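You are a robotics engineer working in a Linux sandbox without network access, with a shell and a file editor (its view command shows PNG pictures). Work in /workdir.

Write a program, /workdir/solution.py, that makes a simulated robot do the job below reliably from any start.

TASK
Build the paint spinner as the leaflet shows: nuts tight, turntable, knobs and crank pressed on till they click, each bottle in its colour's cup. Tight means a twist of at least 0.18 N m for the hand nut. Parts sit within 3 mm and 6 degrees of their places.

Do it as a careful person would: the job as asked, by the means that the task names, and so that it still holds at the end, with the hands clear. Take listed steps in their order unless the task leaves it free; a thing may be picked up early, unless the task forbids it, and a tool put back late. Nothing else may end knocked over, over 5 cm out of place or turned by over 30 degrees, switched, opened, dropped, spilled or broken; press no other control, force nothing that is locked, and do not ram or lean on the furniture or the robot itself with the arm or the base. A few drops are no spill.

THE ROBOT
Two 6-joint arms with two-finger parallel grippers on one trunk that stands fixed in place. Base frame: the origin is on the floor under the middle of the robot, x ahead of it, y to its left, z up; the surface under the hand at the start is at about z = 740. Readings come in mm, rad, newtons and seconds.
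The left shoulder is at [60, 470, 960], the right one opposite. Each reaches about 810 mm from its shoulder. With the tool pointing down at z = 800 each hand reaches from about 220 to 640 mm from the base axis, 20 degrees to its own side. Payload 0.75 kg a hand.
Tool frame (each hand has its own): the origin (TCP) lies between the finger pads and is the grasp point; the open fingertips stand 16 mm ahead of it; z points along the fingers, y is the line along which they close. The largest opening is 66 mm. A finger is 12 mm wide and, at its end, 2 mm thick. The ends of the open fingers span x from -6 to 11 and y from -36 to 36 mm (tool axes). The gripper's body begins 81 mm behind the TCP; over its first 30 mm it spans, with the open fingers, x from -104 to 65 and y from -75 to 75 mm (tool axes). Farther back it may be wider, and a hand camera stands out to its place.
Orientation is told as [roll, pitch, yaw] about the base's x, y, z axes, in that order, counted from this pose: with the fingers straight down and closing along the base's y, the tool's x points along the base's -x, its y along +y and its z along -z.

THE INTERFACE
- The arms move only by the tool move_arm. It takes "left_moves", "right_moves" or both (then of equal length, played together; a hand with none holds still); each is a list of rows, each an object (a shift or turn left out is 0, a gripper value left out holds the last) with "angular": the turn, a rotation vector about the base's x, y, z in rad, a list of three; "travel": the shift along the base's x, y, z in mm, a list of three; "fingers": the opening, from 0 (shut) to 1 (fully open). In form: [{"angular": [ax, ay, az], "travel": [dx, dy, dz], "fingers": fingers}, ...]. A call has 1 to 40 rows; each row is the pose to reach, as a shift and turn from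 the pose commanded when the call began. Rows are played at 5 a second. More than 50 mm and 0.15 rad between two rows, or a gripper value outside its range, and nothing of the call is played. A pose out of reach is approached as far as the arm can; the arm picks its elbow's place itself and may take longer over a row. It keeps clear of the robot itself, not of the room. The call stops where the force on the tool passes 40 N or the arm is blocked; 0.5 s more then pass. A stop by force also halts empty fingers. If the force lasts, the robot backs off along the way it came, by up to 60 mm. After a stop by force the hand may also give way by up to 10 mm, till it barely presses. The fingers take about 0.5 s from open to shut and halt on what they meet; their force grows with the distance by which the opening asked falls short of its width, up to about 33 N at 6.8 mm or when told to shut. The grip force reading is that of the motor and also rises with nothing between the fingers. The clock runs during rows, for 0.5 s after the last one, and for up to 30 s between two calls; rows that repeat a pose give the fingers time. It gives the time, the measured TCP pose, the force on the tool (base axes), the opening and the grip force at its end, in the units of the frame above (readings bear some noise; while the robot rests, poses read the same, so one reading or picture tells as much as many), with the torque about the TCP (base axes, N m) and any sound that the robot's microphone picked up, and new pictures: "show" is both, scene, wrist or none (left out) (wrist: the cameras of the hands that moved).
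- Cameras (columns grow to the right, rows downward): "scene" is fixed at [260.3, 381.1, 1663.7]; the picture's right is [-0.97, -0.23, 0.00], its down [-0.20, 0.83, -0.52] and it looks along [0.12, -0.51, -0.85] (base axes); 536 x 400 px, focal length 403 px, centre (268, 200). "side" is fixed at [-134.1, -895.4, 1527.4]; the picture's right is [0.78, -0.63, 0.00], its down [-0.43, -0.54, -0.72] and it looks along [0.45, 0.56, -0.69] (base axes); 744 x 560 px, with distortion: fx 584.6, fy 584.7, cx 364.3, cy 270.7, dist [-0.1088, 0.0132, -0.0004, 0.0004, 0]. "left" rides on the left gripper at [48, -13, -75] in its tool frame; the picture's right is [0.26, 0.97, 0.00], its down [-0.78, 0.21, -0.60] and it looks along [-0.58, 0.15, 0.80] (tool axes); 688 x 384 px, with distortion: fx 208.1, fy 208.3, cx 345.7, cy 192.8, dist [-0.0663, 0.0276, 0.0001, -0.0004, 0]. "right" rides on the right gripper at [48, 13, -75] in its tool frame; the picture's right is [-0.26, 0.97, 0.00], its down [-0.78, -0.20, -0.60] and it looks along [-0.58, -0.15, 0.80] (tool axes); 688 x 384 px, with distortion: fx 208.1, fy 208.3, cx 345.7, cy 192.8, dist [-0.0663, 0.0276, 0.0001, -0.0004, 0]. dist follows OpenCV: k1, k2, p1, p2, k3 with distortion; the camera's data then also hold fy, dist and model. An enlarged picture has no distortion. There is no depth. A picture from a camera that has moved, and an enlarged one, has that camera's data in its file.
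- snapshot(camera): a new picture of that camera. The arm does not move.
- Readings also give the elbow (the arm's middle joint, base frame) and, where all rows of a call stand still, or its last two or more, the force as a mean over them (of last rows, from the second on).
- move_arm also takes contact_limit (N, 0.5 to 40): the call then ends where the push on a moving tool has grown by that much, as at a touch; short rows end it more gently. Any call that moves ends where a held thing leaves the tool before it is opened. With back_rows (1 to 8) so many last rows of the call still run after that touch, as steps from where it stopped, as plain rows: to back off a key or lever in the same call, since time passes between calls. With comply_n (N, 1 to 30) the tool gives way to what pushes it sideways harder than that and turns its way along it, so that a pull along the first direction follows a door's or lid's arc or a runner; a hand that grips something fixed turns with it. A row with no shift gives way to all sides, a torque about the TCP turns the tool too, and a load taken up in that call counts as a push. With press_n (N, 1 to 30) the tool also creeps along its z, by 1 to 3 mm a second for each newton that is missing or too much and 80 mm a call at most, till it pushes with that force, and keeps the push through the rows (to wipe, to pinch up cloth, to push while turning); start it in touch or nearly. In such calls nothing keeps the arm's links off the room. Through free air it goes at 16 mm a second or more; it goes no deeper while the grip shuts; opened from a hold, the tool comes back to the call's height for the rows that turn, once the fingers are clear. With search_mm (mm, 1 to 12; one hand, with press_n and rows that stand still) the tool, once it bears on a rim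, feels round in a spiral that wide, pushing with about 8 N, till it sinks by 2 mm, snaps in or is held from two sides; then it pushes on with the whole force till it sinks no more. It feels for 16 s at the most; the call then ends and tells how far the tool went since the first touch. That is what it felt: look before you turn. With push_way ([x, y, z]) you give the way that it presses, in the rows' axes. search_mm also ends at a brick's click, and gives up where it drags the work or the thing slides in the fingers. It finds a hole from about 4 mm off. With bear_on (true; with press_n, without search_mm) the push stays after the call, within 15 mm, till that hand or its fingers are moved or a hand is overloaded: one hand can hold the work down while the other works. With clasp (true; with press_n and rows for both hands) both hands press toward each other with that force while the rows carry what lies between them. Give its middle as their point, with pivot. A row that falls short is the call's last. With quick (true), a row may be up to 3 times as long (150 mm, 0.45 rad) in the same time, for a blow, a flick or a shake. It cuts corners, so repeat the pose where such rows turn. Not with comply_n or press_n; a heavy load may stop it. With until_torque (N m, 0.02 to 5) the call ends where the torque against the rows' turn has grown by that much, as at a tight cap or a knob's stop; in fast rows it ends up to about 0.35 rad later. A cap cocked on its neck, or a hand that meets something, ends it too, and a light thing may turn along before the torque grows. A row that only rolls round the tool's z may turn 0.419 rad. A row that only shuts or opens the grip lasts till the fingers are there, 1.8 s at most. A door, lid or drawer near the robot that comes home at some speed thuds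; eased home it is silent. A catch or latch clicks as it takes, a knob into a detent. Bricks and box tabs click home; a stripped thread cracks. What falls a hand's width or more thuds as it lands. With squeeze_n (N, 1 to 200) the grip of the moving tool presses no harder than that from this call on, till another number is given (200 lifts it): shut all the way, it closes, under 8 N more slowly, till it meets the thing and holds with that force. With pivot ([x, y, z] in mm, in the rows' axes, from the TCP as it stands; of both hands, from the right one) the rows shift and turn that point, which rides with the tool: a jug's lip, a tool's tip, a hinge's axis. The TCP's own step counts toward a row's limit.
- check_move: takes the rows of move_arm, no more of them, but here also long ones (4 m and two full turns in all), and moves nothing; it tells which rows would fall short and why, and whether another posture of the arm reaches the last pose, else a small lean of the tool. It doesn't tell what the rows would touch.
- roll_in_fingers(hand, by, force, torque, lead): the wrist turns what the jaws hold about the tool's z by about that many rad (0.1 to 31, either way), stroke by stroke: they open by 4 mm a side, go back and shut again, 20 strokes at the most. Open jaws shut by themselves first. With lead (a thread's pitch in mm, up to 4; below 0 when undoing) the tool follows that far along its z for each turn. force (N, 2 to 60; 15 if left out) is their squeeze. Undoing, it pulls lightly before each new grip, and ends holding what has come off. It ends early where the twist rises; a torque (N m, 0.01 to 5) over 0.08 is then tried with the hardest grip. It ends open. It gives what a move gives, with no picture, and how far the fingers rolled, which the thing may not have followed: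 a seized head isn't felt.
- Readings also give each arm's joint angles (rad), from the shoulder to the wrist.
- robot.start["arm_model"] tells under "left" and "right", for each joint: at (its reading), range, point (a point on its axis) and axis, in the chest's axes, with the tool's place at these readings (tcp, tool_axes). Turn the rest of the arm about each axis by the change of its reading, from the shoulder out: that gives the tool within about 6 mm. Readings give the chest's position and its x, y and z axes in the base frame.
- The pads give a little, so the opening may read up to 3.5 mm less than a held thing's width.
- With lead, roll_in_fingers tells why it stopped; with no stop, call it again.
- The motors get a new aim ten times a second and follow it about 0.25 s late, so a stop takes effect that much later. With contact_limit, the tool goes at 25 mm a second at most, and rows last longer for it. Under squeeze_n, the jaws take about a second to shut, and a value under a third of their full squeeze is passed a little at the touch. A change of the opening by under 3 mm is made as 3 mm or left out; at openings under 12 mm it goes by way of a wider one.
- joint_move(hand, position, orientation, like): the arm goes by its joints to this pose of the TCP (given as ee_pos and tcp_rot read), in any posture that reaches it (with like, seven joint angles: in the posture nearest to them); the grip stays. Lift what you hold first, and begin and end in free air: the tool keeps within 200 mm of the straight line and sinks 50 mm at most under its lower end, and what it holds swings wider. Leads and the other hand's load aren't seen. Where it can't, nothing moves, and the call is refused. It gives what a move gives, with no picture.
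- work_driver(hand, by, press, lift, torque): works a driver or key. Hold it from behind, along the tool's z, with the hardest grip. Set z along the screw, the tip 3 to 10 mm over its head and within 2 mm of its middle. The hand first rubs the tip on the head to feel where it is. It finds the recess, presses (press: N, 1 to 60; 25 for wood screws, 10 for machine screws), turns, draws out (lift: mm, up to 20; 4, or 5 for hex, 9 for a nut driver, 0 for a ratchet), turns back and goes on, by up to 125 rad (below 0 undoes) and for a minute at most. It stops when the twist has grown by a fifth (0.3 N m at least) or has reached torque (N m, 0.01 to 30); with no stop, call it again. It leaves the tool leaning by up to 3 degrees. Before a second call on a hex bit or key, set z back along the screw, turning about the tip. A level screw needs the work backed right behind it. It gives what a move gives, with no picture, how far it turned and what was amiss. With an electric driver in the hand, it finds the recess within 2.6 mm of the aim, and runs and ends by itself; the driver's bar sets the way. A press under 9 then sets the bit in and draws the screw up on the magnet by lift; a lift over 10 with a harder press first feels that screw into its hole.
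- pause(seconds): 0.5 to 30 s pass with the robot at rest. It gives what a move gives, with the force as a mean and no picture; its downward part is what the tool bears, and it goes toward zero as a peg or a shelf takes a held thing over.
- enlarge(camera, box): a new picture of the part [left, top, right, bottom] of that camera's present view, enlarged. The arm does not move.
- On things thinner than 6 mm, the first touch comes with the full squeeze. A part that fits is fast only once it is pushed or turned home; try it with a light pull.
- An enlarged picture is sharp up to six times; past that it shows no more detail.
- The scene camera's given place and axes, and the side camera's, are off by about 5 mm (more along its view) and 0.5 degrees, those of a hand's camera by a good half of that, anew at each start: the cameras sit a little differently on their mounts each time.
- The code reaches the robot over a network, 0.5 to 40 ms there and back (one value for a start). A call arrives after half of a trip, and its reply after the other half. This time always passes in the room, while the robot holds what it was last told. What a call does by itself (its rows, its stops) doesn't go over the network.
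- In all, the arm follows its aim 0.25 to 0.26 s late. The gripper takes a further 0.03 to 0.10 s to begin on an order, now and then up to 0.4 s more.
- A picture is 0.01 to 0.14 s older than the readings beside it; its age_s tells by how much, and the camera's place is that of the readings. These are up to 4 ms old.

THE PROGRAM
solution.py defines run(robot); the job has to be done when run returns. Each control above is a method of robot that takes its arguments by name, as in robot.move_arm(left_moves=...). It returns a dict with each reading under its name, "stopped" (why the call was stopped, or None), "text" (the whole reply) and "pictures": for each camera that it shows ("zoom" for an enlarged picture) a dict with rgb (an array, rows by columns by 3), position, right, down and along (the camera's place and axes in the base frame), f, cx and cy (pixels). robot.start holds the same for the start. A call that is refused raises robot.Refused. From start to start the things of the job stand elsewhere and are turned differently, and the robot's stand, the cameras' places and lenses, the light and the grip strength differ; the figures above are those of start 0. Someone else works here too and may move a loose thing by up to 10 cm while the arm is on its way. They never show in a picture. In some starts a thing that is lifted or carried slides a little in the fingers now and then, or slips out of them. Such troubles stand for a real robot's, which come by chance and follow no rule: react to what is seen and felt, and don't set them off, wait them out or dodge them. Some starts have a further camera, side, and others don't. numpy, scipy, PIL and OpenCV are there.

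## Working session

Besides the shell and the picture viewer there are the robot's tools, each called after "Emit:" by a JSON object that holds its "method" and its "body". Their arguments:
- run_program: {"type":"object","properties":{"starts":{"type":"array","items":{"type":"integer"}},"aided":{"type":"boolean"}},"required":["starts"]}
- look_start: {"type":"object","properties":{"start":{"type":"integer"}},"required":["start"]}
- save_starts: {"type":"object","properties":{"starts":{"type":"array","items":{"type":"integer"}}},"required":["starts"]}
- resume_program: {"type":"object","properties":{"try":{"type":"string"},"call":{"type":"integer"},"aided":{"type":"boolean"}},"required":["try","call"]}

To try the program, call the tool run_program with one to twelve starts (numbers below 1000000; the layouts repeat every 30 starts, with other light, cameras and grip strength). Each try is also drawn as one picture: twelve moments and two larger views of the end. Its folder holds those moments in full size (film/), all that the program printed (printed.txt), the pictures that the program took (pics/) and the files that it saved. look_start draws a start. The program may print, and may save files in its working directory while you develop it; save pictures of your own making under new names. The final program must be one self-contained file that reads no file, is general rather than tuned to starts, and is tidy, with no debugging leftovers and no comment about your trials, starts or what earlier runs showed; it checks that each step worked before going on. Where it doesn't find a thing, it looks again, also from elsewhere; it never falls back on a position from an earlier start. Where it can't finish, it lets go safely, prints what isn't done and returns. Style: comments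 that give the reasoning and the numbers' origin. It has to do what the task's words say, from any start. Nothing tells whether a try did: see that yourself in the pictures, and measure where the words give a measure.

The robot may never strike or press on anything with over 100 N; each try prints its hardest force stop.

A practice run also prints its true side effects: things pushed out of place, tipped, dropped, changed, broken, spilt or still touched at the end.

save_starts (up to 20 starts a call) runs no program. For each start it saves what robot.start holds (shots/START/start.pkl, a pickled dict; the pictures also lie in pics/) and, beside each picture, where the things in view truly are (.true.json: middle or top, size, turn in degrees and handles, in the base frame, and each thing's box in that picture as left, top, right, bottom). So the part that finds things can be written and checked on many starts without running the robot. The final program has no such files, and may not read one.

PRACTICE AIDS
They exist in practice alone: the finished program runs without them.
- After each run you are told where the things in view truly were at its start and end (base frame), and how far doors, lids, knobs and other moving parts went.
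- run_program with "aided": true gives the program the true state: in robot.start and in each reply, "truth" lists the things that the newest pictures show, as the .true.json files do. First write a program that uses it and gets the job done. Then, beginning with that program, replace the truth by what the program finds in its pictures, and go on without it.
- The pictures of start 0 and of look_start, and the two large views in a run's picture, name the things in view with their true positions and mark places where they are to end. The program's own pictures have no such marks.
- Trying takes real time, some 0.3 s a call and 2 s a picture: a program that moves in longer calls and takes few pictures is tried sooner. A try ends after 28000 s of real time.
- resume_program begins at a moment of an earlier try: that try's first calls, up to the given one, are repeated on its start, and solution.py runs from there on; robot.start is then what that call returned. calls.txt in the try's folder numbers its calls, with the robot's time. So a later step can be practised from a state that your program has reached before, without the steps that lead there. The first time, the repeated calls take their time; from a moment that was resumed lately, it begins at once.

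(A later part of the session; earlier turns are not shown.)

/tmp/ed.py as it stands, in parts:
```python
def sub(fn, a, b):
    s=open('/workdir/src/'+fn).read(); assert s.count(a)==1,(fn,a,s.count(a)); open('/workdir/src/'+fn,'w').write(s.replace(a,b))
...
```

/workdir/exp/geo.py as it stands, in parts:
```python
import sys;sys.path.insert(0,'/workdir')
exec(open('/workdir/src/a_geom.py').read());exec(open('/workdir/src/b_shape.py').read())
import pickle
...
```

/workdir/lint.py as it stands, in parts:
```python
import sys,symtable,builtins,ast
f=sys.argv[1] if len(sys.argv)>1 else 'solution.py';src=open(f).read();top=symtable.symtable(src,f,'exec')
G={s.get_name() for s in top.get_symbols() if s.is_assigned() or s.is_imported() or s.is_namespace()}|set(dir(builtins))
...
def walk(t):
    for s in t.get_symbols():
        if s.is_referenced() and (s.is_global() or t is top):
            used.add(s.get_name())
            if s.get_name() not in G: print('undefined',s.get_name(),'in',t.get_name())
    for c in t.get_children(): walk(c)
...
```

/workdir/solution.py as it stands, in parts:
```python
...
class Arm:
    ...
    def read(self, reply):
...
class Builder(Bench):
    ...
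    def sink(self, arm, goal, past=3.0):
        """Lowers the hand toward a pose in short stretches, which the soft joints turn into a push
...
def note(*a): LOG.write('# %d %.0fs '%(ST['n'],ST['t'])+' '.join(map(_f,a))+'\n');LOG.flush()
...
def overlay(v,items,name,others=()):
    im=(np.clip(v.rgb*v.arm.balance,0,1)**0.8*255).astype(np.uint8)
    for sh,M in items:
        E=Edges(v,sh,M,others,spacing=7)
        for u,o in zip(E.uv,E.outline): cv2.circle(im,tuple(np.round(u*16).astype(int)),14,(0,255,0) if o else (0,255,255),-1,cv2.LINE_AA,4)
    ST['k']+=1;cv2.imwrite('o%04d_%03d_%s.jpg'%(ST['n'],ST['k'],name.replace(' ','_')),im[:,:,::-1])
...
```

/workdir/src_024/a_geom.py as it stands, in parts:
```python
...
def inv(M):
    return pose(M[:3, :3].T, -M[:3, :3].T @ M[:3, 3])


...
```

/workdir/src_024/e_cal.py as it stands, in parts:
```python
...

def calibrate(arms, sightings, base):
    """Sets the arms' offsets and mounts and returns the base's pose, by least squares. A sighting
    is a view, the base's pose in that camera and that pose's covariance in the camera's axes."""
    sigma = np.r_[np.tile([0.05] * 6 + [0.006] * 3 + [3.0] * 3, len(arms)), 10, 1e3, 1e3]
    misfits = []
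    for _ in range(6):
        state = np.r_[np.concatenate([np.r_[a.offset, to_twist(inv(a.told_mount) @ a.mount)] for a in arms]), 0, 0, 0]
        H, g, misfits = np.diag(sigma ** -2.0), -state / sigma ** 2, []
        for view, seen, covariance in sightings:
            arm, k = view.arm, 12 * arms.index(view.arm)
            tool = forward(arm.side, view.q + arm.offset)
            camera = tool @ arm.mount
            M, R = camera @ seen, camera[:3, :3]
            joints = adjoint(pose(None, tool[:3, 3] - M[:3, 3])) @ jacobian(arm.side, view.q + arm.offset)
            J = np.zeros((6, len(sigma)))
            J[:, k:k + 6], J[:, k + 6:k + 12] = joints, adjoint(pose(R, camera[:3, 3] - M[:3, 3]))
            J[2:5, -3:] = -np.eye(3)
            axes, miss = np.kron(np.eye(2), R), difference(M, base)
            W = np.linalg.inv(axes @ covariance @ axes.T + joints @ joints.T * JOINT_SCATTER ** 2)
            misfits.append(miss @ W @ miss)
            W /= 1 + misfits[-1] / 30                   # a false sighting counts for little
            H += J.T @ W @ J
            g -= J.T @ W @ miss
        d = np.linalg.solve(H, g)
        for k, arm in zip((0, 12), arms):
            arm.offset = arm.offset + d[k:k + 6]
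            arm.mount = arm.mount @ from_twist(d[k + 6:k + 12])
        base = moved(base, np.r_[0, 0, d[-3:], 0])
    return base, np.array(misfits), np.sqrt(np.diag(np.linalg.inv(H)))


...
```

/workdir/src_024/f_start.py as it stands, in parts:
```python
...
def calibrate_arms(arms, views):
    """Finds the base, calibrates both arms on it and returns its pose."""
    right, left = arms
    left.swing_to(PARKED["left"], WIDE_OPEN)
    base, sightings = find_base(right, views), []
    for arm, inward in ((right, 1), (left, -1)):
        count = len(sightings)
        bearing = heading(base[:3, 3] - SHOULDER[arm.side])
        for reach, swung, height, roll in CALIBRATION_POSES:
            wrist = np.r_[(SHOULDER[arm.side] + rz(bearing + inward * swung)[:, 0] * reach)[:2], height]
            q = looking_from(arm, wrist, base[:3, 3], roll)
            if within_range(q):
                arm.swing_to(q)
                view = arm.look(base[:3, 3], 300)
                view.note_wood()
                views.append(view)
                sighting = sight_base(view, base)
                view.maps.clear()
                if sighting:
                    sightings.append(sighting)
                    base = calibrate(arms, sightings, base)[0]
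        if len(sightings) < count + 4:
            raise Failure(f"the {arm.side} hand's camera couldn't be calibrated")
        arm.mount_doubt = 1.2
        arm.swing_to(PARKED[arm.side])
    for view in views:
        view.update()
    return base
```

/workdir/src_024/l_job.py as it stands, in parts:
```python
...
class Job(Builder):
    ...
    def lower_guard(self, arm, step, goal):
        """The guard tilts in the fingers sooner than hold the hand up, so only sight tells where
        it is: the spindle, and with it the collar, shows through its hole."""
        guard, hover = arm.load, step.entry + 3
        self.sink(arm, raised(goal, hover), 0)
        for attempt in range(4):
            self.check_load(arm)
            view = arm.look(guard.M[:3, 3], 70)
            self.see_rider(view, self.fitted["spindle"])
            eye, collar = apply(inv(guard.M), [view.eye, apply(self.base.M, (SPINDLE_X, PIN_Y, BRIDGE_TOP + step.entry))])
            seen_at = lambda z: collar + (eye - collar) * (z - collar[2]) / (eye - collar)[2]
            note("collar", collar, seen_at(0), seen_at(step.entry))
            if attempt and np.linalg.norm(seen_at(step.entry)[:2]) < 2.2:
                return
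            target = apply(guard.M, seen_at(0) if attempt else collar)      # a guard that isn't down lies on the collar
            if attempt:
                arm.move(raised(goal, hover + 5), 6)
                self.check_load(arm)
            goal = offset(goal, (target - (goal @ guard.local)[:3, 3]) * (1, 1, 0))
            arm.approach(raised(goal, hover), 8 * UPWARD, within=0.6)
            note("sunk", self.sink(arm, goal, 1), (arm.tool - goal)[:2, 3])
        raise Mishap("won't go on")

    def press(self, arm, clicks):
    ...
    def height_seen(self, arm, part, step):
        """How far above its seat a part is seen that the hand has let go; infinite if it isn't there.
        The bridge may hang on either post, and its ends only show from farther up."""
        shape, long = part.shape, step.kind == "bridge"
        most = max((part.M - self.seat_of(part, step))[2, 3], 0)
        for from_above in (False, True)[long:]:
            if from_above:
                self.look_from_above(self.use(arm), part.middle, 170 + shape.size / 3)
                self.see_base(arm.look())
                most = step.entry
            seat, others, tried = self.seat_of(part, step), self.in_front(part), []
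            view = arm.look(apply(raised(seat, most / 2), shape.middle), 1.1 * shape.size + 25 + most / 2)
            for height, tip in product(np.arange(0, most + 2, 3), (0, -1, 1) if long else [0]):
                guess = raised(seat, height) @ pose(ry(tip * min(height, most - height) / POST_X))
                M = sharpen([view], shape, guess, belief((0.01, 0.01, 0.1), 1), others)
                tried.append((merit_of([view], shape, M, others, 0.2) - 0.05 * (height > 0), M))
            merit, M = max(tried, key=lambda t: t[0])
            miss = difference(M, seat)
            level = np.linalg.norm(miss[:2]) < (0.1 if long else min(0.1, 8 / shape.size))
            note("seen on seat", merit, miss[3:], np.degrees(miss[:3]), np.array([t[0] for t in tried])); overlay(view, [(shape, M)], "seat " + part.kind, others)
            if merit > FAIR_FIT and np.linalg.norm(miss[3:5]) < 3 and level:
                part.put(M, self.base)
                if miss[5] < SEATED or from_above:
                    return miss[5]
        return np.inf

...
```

```bash
cd /workdir && python3 - <<'E'
exec(open('/workdir/exp/ed.py').read())
sub('l_job.py','''            note("sunk", self.sink(arm, goal, 1), (arm.tool - goal)[:2, 3])
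''','''            self.sink(arm, goal, 1)
            note("sunk", (arm.tool - goal)[:3, 3])
''')
sub('l_job.py','''np.array([t[0] for t in tried])); overlay(''','''np.array([t[0] for t in tried]))
            overlay(''')
sub('e_cal.py','''    misfits = []
    for _ in range(6):''','''    for _ in range(6):''')
sub('e_cal.py','H, g, misfits = np.diag(sigma ** -2.0), -state / sigma ** 2, []','H, g = np.diag(sigma ** -2.0), -state / sigma ** 2')
sub('e_cal.py','''            misfits.append(miss @ W @ miss)
            W /= 1 + misfits[-1] / 30                   # a false''','''            W /= 1 + miss @ W @ miss / 30               # a false''')
sub('e_cal.py','return base, np.array(misfits), np.sqrt(np.diag(np.linalg.inv(H)))','return base')
sub('f_start.py','calibrate(arms, sightings, base)[0]','calibrate(arms, sightings, base)')
s=open('src/a_geom.py').read()
doc='''"""Builds the paint spinner in the leaflet's order, by the two hand cameras and by touch.

The readings of these soft arms are some degrees off, so both are first calibrated on the base.
The table is then surveyed, and each part is recognised by fitting a model of it to the pictures.
For each step the part is measured again where it lies, in the fingers and over its seat, and is
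lowered by feel. The step counts as done once the part is seen on its seat, has clicked or resists
the twist; otherwise the part is looked for anew and the step is tried again.
"""

'''
if not s.startswith('"""'): open('src/a_geom.py','w').write(doc+s)
E
cat > final.sh <<'E'
#!/bin/bash
# tidy build: src without the note/overlay lines
cd /workdir; cat $(cat src/ORDER) > solution.py
python3 - <<'P'
import ast
src=open('solution.py').read();lines=src.split('\n');drop=set()
for n in ast.walk(ast.parse(src)):
    if isinstance(n,ast.Expr) and isinstance(n.value,ast.Call) and getattr(n.value.func,'id','') in('note','overlay'):
        drop|=set(range(n.lineno-1,n.end_lineno))
lines=[l for k,l in enumerate(lines) if k not in drop]
for n in ast.walk(ast.parse('\n'.join(lines))):
    if isinstance(n,ast.ExceptHandler) and n.name and not any(isinstance(m,ast.Name) and m.id==n.name for m in ast.walk(n)):
        lines[n.lineno-1]=lines[n.lineno-1].replace(' as '+n.name,'')
open('solution.py','w').write('\n'.join(lines))
P
python3 -m py_compile solution.py && python3 lint.py solution.py x && wc -l solution.py
E
chmod +x final.sh && ./final.sh && grep -n "note(\|overlay\|open(\|pickle\|imwrite\|print(" solution.py; python3 -m pyflakes solution.py 2>&1 | head; grep -n -i "start [0-9]\|trial\|earlier run\|runs show\|debug" solution.py; awk '{ if (length($0)>130) c++ } END {print c, "lines over 130"}' solution.py
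python3 - <<'E'
import ast
T=ast.parse(open('/workdir/solution.py').read())
for f in ast.walk(T):
    if isinstance(f,ast.FunctionDef):
        st={n.id for n in ast.walk(f) if isinstance(n,ast.Name) and isinstance(n.ctx,ast.Store)}|{a.arg for a in f.args.args}
        ld={n.id for n in ast.walk(f) if isinstance(n,ast.Name) and isinstance(n.ctx,ast.Load)}
        u=st-ld-{'_','self'}
        if u: print(f.name,u)
E
```

```text
unused globals ['bottle_shape', 'run']
unused methods []
2517 solution.py
1165:def footprint(X):
1213:    pegs = (wood > 0) & (wood < 1200) & ~np.any([footprint(part.points) for part in parts], axis=0)
1365:    ground = np.maximum(chart["wood"] + chart["mat"], footprint(base.points)).astype(np.float32)
1368:        taken = distance_to(np.any([footprint(X) for X in known + [part.points for part in found]], axis=0)) < 3
1652:        self.usable = footprint(np.concatenate([part.points for part in self.things()]))    # surely on the table
1655:                self.usable &= ~footprint(part.points)                                     # it hides its rails
1865:        if not footprint(self.base.points)[cells(part.middle)]:
2266:                    print(f"The {step.kind} is pressed on and looks seated, but no click was heard.")
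2389:                elsewhere = self.usable & (distance_to(np.any([footprint(X) for X in needed], axis=0)) > 20)
2467:        self.heights[(distance_to(footprint(part.points)) < 25) & (self.heights > PEG_TOP)] = MAT
2510:        print("The paint spinner is built.")
2512:        print(f"Stopped: {trouble}. Not done: {', '.join(step.kind for step in to_do)}.")
2517:            print(f"The hands aren't clear yet: {trouble}.")
python3.13: No module named pyflakes
3 lines over 130
```

```bash
cd /workdir && cat -n src/i_plan.py
```

```text
     1	
     2	
     3	# ---------------------------------------------------------------------------------------------
     4	# Planning: how to hold a part so that the hand can reach, and has room, both where the part is
     5	# and where it goes. A part that is too far away or lies badly is set down on the way.
     6	# ---------------------------------------------------------------------------------------------
     7	
     8	class Grip(NamedTuple):
     9	    width: float            # between the pads
    10	    heights: tuple          # where on the part the pads may sit
    11	    floor: float            # how low on it the fingertips may go while it stands
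    12	    squeeze: float          # N
    13	    leans: int = 90         # how far the hand may lean from the part's axis, in degrees
    14	    radius: float = 0.0     # for a wall: how far from the axis it is,
    15	    slope: float = 0.0      # and how far it leans outward, in degrees
    16	    slack: float = 6.0      # the gap at each pad while the hand is open
    17	
    18	
    19	GRIPS = {
    20	    "crank gear": Grip(18.6, (38,), 12, 25, 60), "double gear": Grip(19.7, (27.5,), 22.2, 30, 60),
    21	    "spindle": Grip(15.9, (42,), 23.5, 25, 120), "spacer": Grip(18, (24, 17, 9), 2, 20, 150),
    22	    "bridge": Grip(46.2, (2.9,), -5, 33, 40, slack=4.5), "nut": Grip(25.2, (10.5,), 2, 25, 60),
    23	    "turntable": Grip(16.8, (12.5,), 4.5, 30, 60), "knob": Grip(26, (13.5,), 6, 30, 100),
    24	    "crank": Grip(21.1, (9.5,), 1.5, 30, 60), "grip": Grip(15.7, (16, 21, 10), 2, 30, 150, slack=5),
    25	    "guard": Grip(3.2, (34,), -99, 33, 50, 71.9, 9.5), "dish": Grip(0.6, (10.5,), -99, 7, 30, 50.8, 45, 4.2),
    26	    **{colour + " bottle": Grip(23.8, (34, 41, 18), 2, 10, 160) for colour in CUPS},
    27	}
    28	LIFT = 60.0         # a hand has to be able to rise this far from where it works
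    29	RESERVE = np.array([0.1, 0.15, 0.25, 0.2, 0.15, 0.3])        # rad: what each joint may need for a part that sits 4 degrees askew
    30	DETOUR = 2.5        # the cost of setting a part down on the way: that of a lean of 55 degrees
    31	
    32	
    33	def opening_for(kind):
    34	    return GRIPS[kind].width + 2 * GRIPS[kind].slack
    35	
    36	
    37	@cache
    38	def holds(kind):
    39	    """The tool's poses in the part's frame, and how much worse each is than a straight, deep hold.
    40	    The hand leans about the line along which it closes, so that both pads lie flat on the part."""
    41	    grip, found = GRIPS[kind], []
    42	    depths = (12,) if kind == "dish" else (3,) if grip.radius else (3, 10, 12.5, 14.3)
    43	    turns = (0, 180) if grip.radius or kind in NOT_ROUND else (0,)
    44	    # Each site: how far along the part, how high, the floor there, the hand's turn, and a cost.
    45	    sites = [(0, height, grip.floor, turn, 0.1 * k) for k, height in enumerate(grip.heights) for turn in turns]
    46	    if kind == "bridge":            # anywhere between the collar and the crank's hole
    47	        sites += [(along, *site[1:4], (along / 50) ** 2) for along in (30, -20, 50) for site in sites]
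    48	    if kind == "crank":             # above its arm, the hub can be held from any side
    49	        sites += [(0, 13, 9.3, turn, 1) for turn in range(30, 360, 30)]
    50	    # Leaning the other way by over 20 degrees, the camera would be too low to see over a wall.
    51	    leans = np.radians(range(-grip.leans, (20 if grip.radius else grip.leans) + 1, 10))
    52	    for (along, height, floor, turn, cost), lean in product(sites, leans):
    53	        height += 3 * (kind == "guard" and lean < -0.8)         # else the inner finger would lie on the rim
    54	        least = TIP - (height - floor - 7 * abs(np.sin(lean))) / np.cos(lean) if abs(lean) < 1.3 else 0
    55	        for depth in {max(least, depth) for depth in depths}:
    56	            if depth < TIP - 1.4:
    57	                R = rx(-np.radians(grip.slope)) @ rz(np.radians(turn)) @ ry(-lean) @ DOWN
    58	                found.append((pose(R, (along, grip.radius, height)) @ shift(-1, 0, -depth),
    59	                              cost + min((lean / 0.6) ** 2, 2 + abs(lean)) + 0.3 * (depth / 12.5) ** 6))
    60	    return np.array([G for G, _ in found]), np.array([cost for _, cost in found])
    61	
    62	
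    63	def alike(kind, M):
    64	    """The poses in which a part looks the same as in M; the first has its y level."""
    65	    if kind in NOT_ROUND:
    66	        return M[None]
    67	    return M @ pose(rz(np.arctan2(-M[2, 1], -M[2, 0]))) @ SPINS
    68	
    69	
    70	def effort(arm, room, poses, opening, lift=LIFT):
    71	    """How awkward each of an array of tool poses is: infinite if out of reach or in something."""
    72	    flat = poses.reshape(-1, 4, 4)
    73	    q, risen = arm.joints_for(flat), arm.joints_for(raised(flat, lift))
    74	    good = within_range(q) & within_range(risen)
    75	    clear = np.where(good, 0.0, -1.0)
    76	    for points in (hand_points(opening)[::17], hand_points(opening)):       # a few points rule most poses out
    77	        for some in np.array_split(np.flatnonzero(clear >= 0), good.sum() // 150 + 1):
    78	            clear[some] = room.clearance(flat[some], points)
    79	    reserve = (np.minimum(np.minimum(q, risen) - JOINT_LOW, JOINT_HIGH - np.maximum(q, risen)) / RESERVE).min(1)
    80	    cost = (0.4 * ramp(q[:, 2], 0.8, 0.46) + 0.12 * q[:, 3] ** 2 + ramp(q[:, 4], 0.6, 0.2) + 0.03 * q[:, 5] ** 2
    81	            + 4 * ramp(reserve, 1, 0) ** 2 + 1.5 * ramp(clear, 5, 0) ** 2 + 0.3 * ramp(clear, 12, 4))
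    82	    return np.where(clear >= 0, cost, np.inf).reshape(poses.shape[:-2])
    83	
    84	
    85	def with_spare(cost, steps):
    86	    """The costs for a hand that also has to be able to turn so many of SPINS' steps each way."""
    87	    return np.max([np.roll(cost, k, -1) for k in range(-steps, steps + 1)], axis=0)
    88	
    89	
    90	def free_spots(room, usable, kind, shoulders, count, band=(370, 550)):
    91	    """Flat, bare places for a part, with room round them and within a band of distances from these shoulders."""
    92	    radius = SHAPES[kind].size / 2 * (0.9 if GRIPS[kind].radius else 1) + 5
    93	    X = MAP_PLACES
    94	    heights = np.where((room.heights == PEG_TOP) & (kind == "guard"), MAT, room.heights)    # it may stand on a peg
    95	    overhang = radius - 28 if GRIPS[kind].radius else 0         # a wide, flat foot may jut out over a mat's edge
    96	    flat = np.maximum(*(np.minimum(distance_to((heights > floor) | ~usable), distance_to(heights != floor) + overhang)
    97	                        for floor in (TABLE, MAT)))
    98	    worth = np.minimum(distance_to(room.heights > PEG_TOP) - radius, 70) + np.minimum(distance_to(room.heights > MAT), radius + 15)
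    99	    for shoulder in shoulders:
   100	        reach = np.linalg.norm(X - shoulder[:2], axis=-1)
   101	        outside = abs(reach - np.clip(reach, *band))
   102	        worth -= outside * 90 / np.ptp(band) + (outside / 20) ** 2
   103	    worth[flat < radius] = -np.inf
   104	    spots = []
   105	    while len(spots) < count and worth.max() > -np.inf:
   106	        cell = np.unravel_index(worth.argmax(), MAP_SIZE)
   107	        spots.append(np.r_[X[cell], heights[cell]])
   108	        worth[np.linalg.norm(X - X[cell], axis=-1) < 50] = -np.inf
   109	    return spots
   110	
   111	
   112	def stops_for(part, M, room, usable):
   113	    """Poses in which a part can be set down on its way."""
   114	    kind, stops = part.kind, []
   115	    if kind == "bridge" and tilt_of(M) < 0.12:                      # back on its rails, turned end for end
   116	        stops.append(M @ pose(rz(np.pi)))
   117	    wishes = [(SHOULDER.values(), 3)] + [([shoulder], 2) for shoulder in SHOULDER.values()]
   118	    for shoulder in SHOULDER.values():      # a hand that is stretched out flat can only come a little nearer
   119	        reach = np.linalg.norm((part.middle - shoulder)[:2])
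   120	        if 660 < reach < 850:
   121	            wishes += [([shoulder], 2, (reach - nearer - 20, reach - nearer)) for nearer in (45, 90)]
   122	    for wish in wishes:
   123	        for k, spot in enumerate(free_spots(room, usable, kind, *wish)):
   124	            stops += [resting(kind, 0, yaw, spot) for yaw in np.radians(range(0, 360, 30 if kind in NOT_ROUND else 360))]
   125	            if tilt_of(M) > 1 and 90 in RESTS[kind] and k == 0:
   126	                stops += [resting(kind, 90, yaw, spot) for yaw in np.radians(range(0, 360, 45))]
   127	    return stops
   128	
   129	
   130	class Move(NamedTuple):
   131	    cost: float             # of the whole way to the seat
   132	    arm: Arm
   133	    hold: np.ndarray        # the tool in the frame of the part as it lies
   134	    stop: np.ndarray        # where the part is set down; None for its seat
   135	
   136	
   137	def plan(arms, part, room, usable, seat_cost, surcharge, avoid=()):
   138	    """The first move of the cheapest way for a part to its seat, or None. seat_cost(arm, holds) tells what
   139	    each hold costs there, surcharge is added to a way with no stop, and avoid lists tool poses that failed."""
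   140	    kind, opening = part.kind, opening_for(part.kind)
   141	    G, own = holds(kind)
   142	    X = part.points
   143	    lowest = X[X[:, 2] < X[:, 2].min() + 1]
   144	    floor = np.median(np.minimum(room.heights[cells(lowest)], MAT))     # surer than the part's height in a picture
   145	    M = raised(part.M, max(floor - X[:, 2].min(), 0) + (kind == "bridge") * 1.5)
   146	    tools = alike(kind, M)[None] @ G[:, None]
   147	    worry = sum(3 * ramp(np.linalg.norm(tools[..., :3, :3] - N[:3, :3], axis=(-2, -1)), 1.0, 0.3) for N in avoid)
   148	    here = np.array([effort(arm, room, tools, opening) + worry for arm in arms])
   149	    leave = here.min(2) + own                                           # for each arm and hold
   150	    arrive = np.array([seat_cost(arm, G) for arm in arms])
   151	    options = [(leave + arrive + surcharge, None)]
   152	    if options[0][0].min() > DETOUR + 1:
   153	        stops = stops_for(part, M, room, usable)
   154	        there = np.array([[effort(arm, room, alike(kind, N)[None] @ G[:, None], opening).min(1) for arm in arms]
   155	                          for N in stops]).reshape(len(stops), len(arms), len(G))
   156	        onward = (there + own + arrive).min((1, 2))                     # from each stop to the seat
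   157	        second = np.array([(there + own + cost).min((1, 2)) + DETOUR + rest for cost, rest in zip(there, onward)])
   158	        options += [(leave + cost + DETOUR + rest, N)
   159	                    for N, cost, rest in zip(stops, there, np.minimum(onward, second.min(0, initial=np.inf)))]
   160	    cost, stop = min(options, key=lambda option: option[0].min())
   161	    if cost.min() == np.inf:
   162	        return None
   163	    k, hold = np.unravel_index(cost.argmin(), cost.shape)
   164	    return Move(cost.min(), arms[k], inv(M) @ tools[hold, here[k, hold].argmin()], stop)
   165	
   166	
   167	# ---------------------------------------------------------------------------------------------
   168	# The leaflet's steps.
   169	# ---------------------------------------------------------------------------------------------
   170	
   171	class Step(NamedTuple):
   172	    kind: str
   173	    host: str               # the part that it goes on
   174	    seat: tuple             # its foot's place on the host
   175	    entry: float            # how far above the seat it first has to fit
   176	    free: float             # below this height nothing but a crooked hold or a gear's teeth can hold it up
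   177	    spare: int = 0          # how many of SPINS' steps the hand has to be able to turn there, each way
   178	
   179	
   180	SPACER_TOP, BRIDGE_TOP = 33.9, 39.7
   181	THREAD_END = 37.0           # the posts have a small step there
   182	STEPS = [
   183	    Step("crank gear", "base", (CRANK_X, PIN_Y, 0), PIN_TOP, 20),
   184	    Step("double gear", "base", (DOUBLE_X, PIN_Y, 0), PIN_TOP, 20, 1),
   185	    Step("spindle", "base", (SPINDLE_X, PIN_Y, 0), PIN_TOP, 20, 1),
   186	    *(Step("spacer", "base", (x, PIN_Y, 0), POST_TOP, THREAD_END - 3) for x in (-POST_X, POST_X)),
   187	    Step("bridge", "base", (0, PIN_Y, SPACER_TOP), POST_TOP - SPACER_TOP, 1.5),
   188	    *(Step("nut", "base", (x, PIN_Y, BRIDGE_TOP), POST_TOP - BRIDGE_TOP, 10.5, 1) for x in (-POST_X, POST_X)),
   189	    Step("guard", "bridge", (SPINDLE_X, 0, 5.8), 6.2, 3),
   190	    Step("turntable", "spindle", (0, 0, 54), 9.8, 5.5),
   191	    Step("dish", "turntable", (0, 0, 4.1), 16.6, 12),
   192	    Step("knob", "turntable", (0, 0, 5.5), 15.2, 9),
   193	    Step("crank", "crank gear", (0, 0, 50.7), 9.3, 5),
   194	    Step("grip", "crank", (THROW, 0, 9.3), 11.7, 6.5),
   195	    *(Step(colour + " bottle", "base", (*CUPS[colour], 0.5), CUP_TOP - 0.5, 4.5) for colour in CUPS),
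   196	]
   197	# The finger under the dish's rim can't go down into the guard: the dish is let go on the hub, this
   198	# far above its seat and with the held side (its +y) tipped up.
   199	DISH_RELEASE = shift(z=9) @ pose(rx(np.radians(12)))
   200	
   201	
   202	def seats_for(step, host, base):
   203	    """The poses in which the hand may leave a part on its host, and a cost for each."""
   204	    seat = pose(base[:3, :3], apply(host, step.seat))
   205	    if step.kind == "bridge":
   206	        return seat[None], np.zeros(1)
   207	    if step.kind == "crank":        # it turns freely, but the leaflet shows it pointing along the base
   208	        return seat @ SPINS, 2 * abs(wrap(np.arange(len(SPINS)) * SPIN))
   209	    return seat @ SPINS @ (DISH_RELEASE if step.kind == "dish" else np.eye(4)), np.zeros(len(SPINS))
   210	
   211	
   212	def seat_costs(arm, room, step, seats, G):
   213	    """For each hold and each of the seat's poses."""
   214	    poses, extra = seats
   215	    tools = poses[None] @ G[:, None]
   216	    flat = ramp(np.arccos(np.clip(-tools[..., 2, 2], -1, 1)), 0.9, 1.05)      # a level view tells the seat's distance poorly
   217	    return with_spare(effort(arm, room, tools, opening_for(step.kind)), step.spare) + extra + 5 * flat
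```

```bash
cd /workdir && rm -rf src_025 && cp -r src src_025 && cp solution.py solution_025.py
```

```text
(no output)
```

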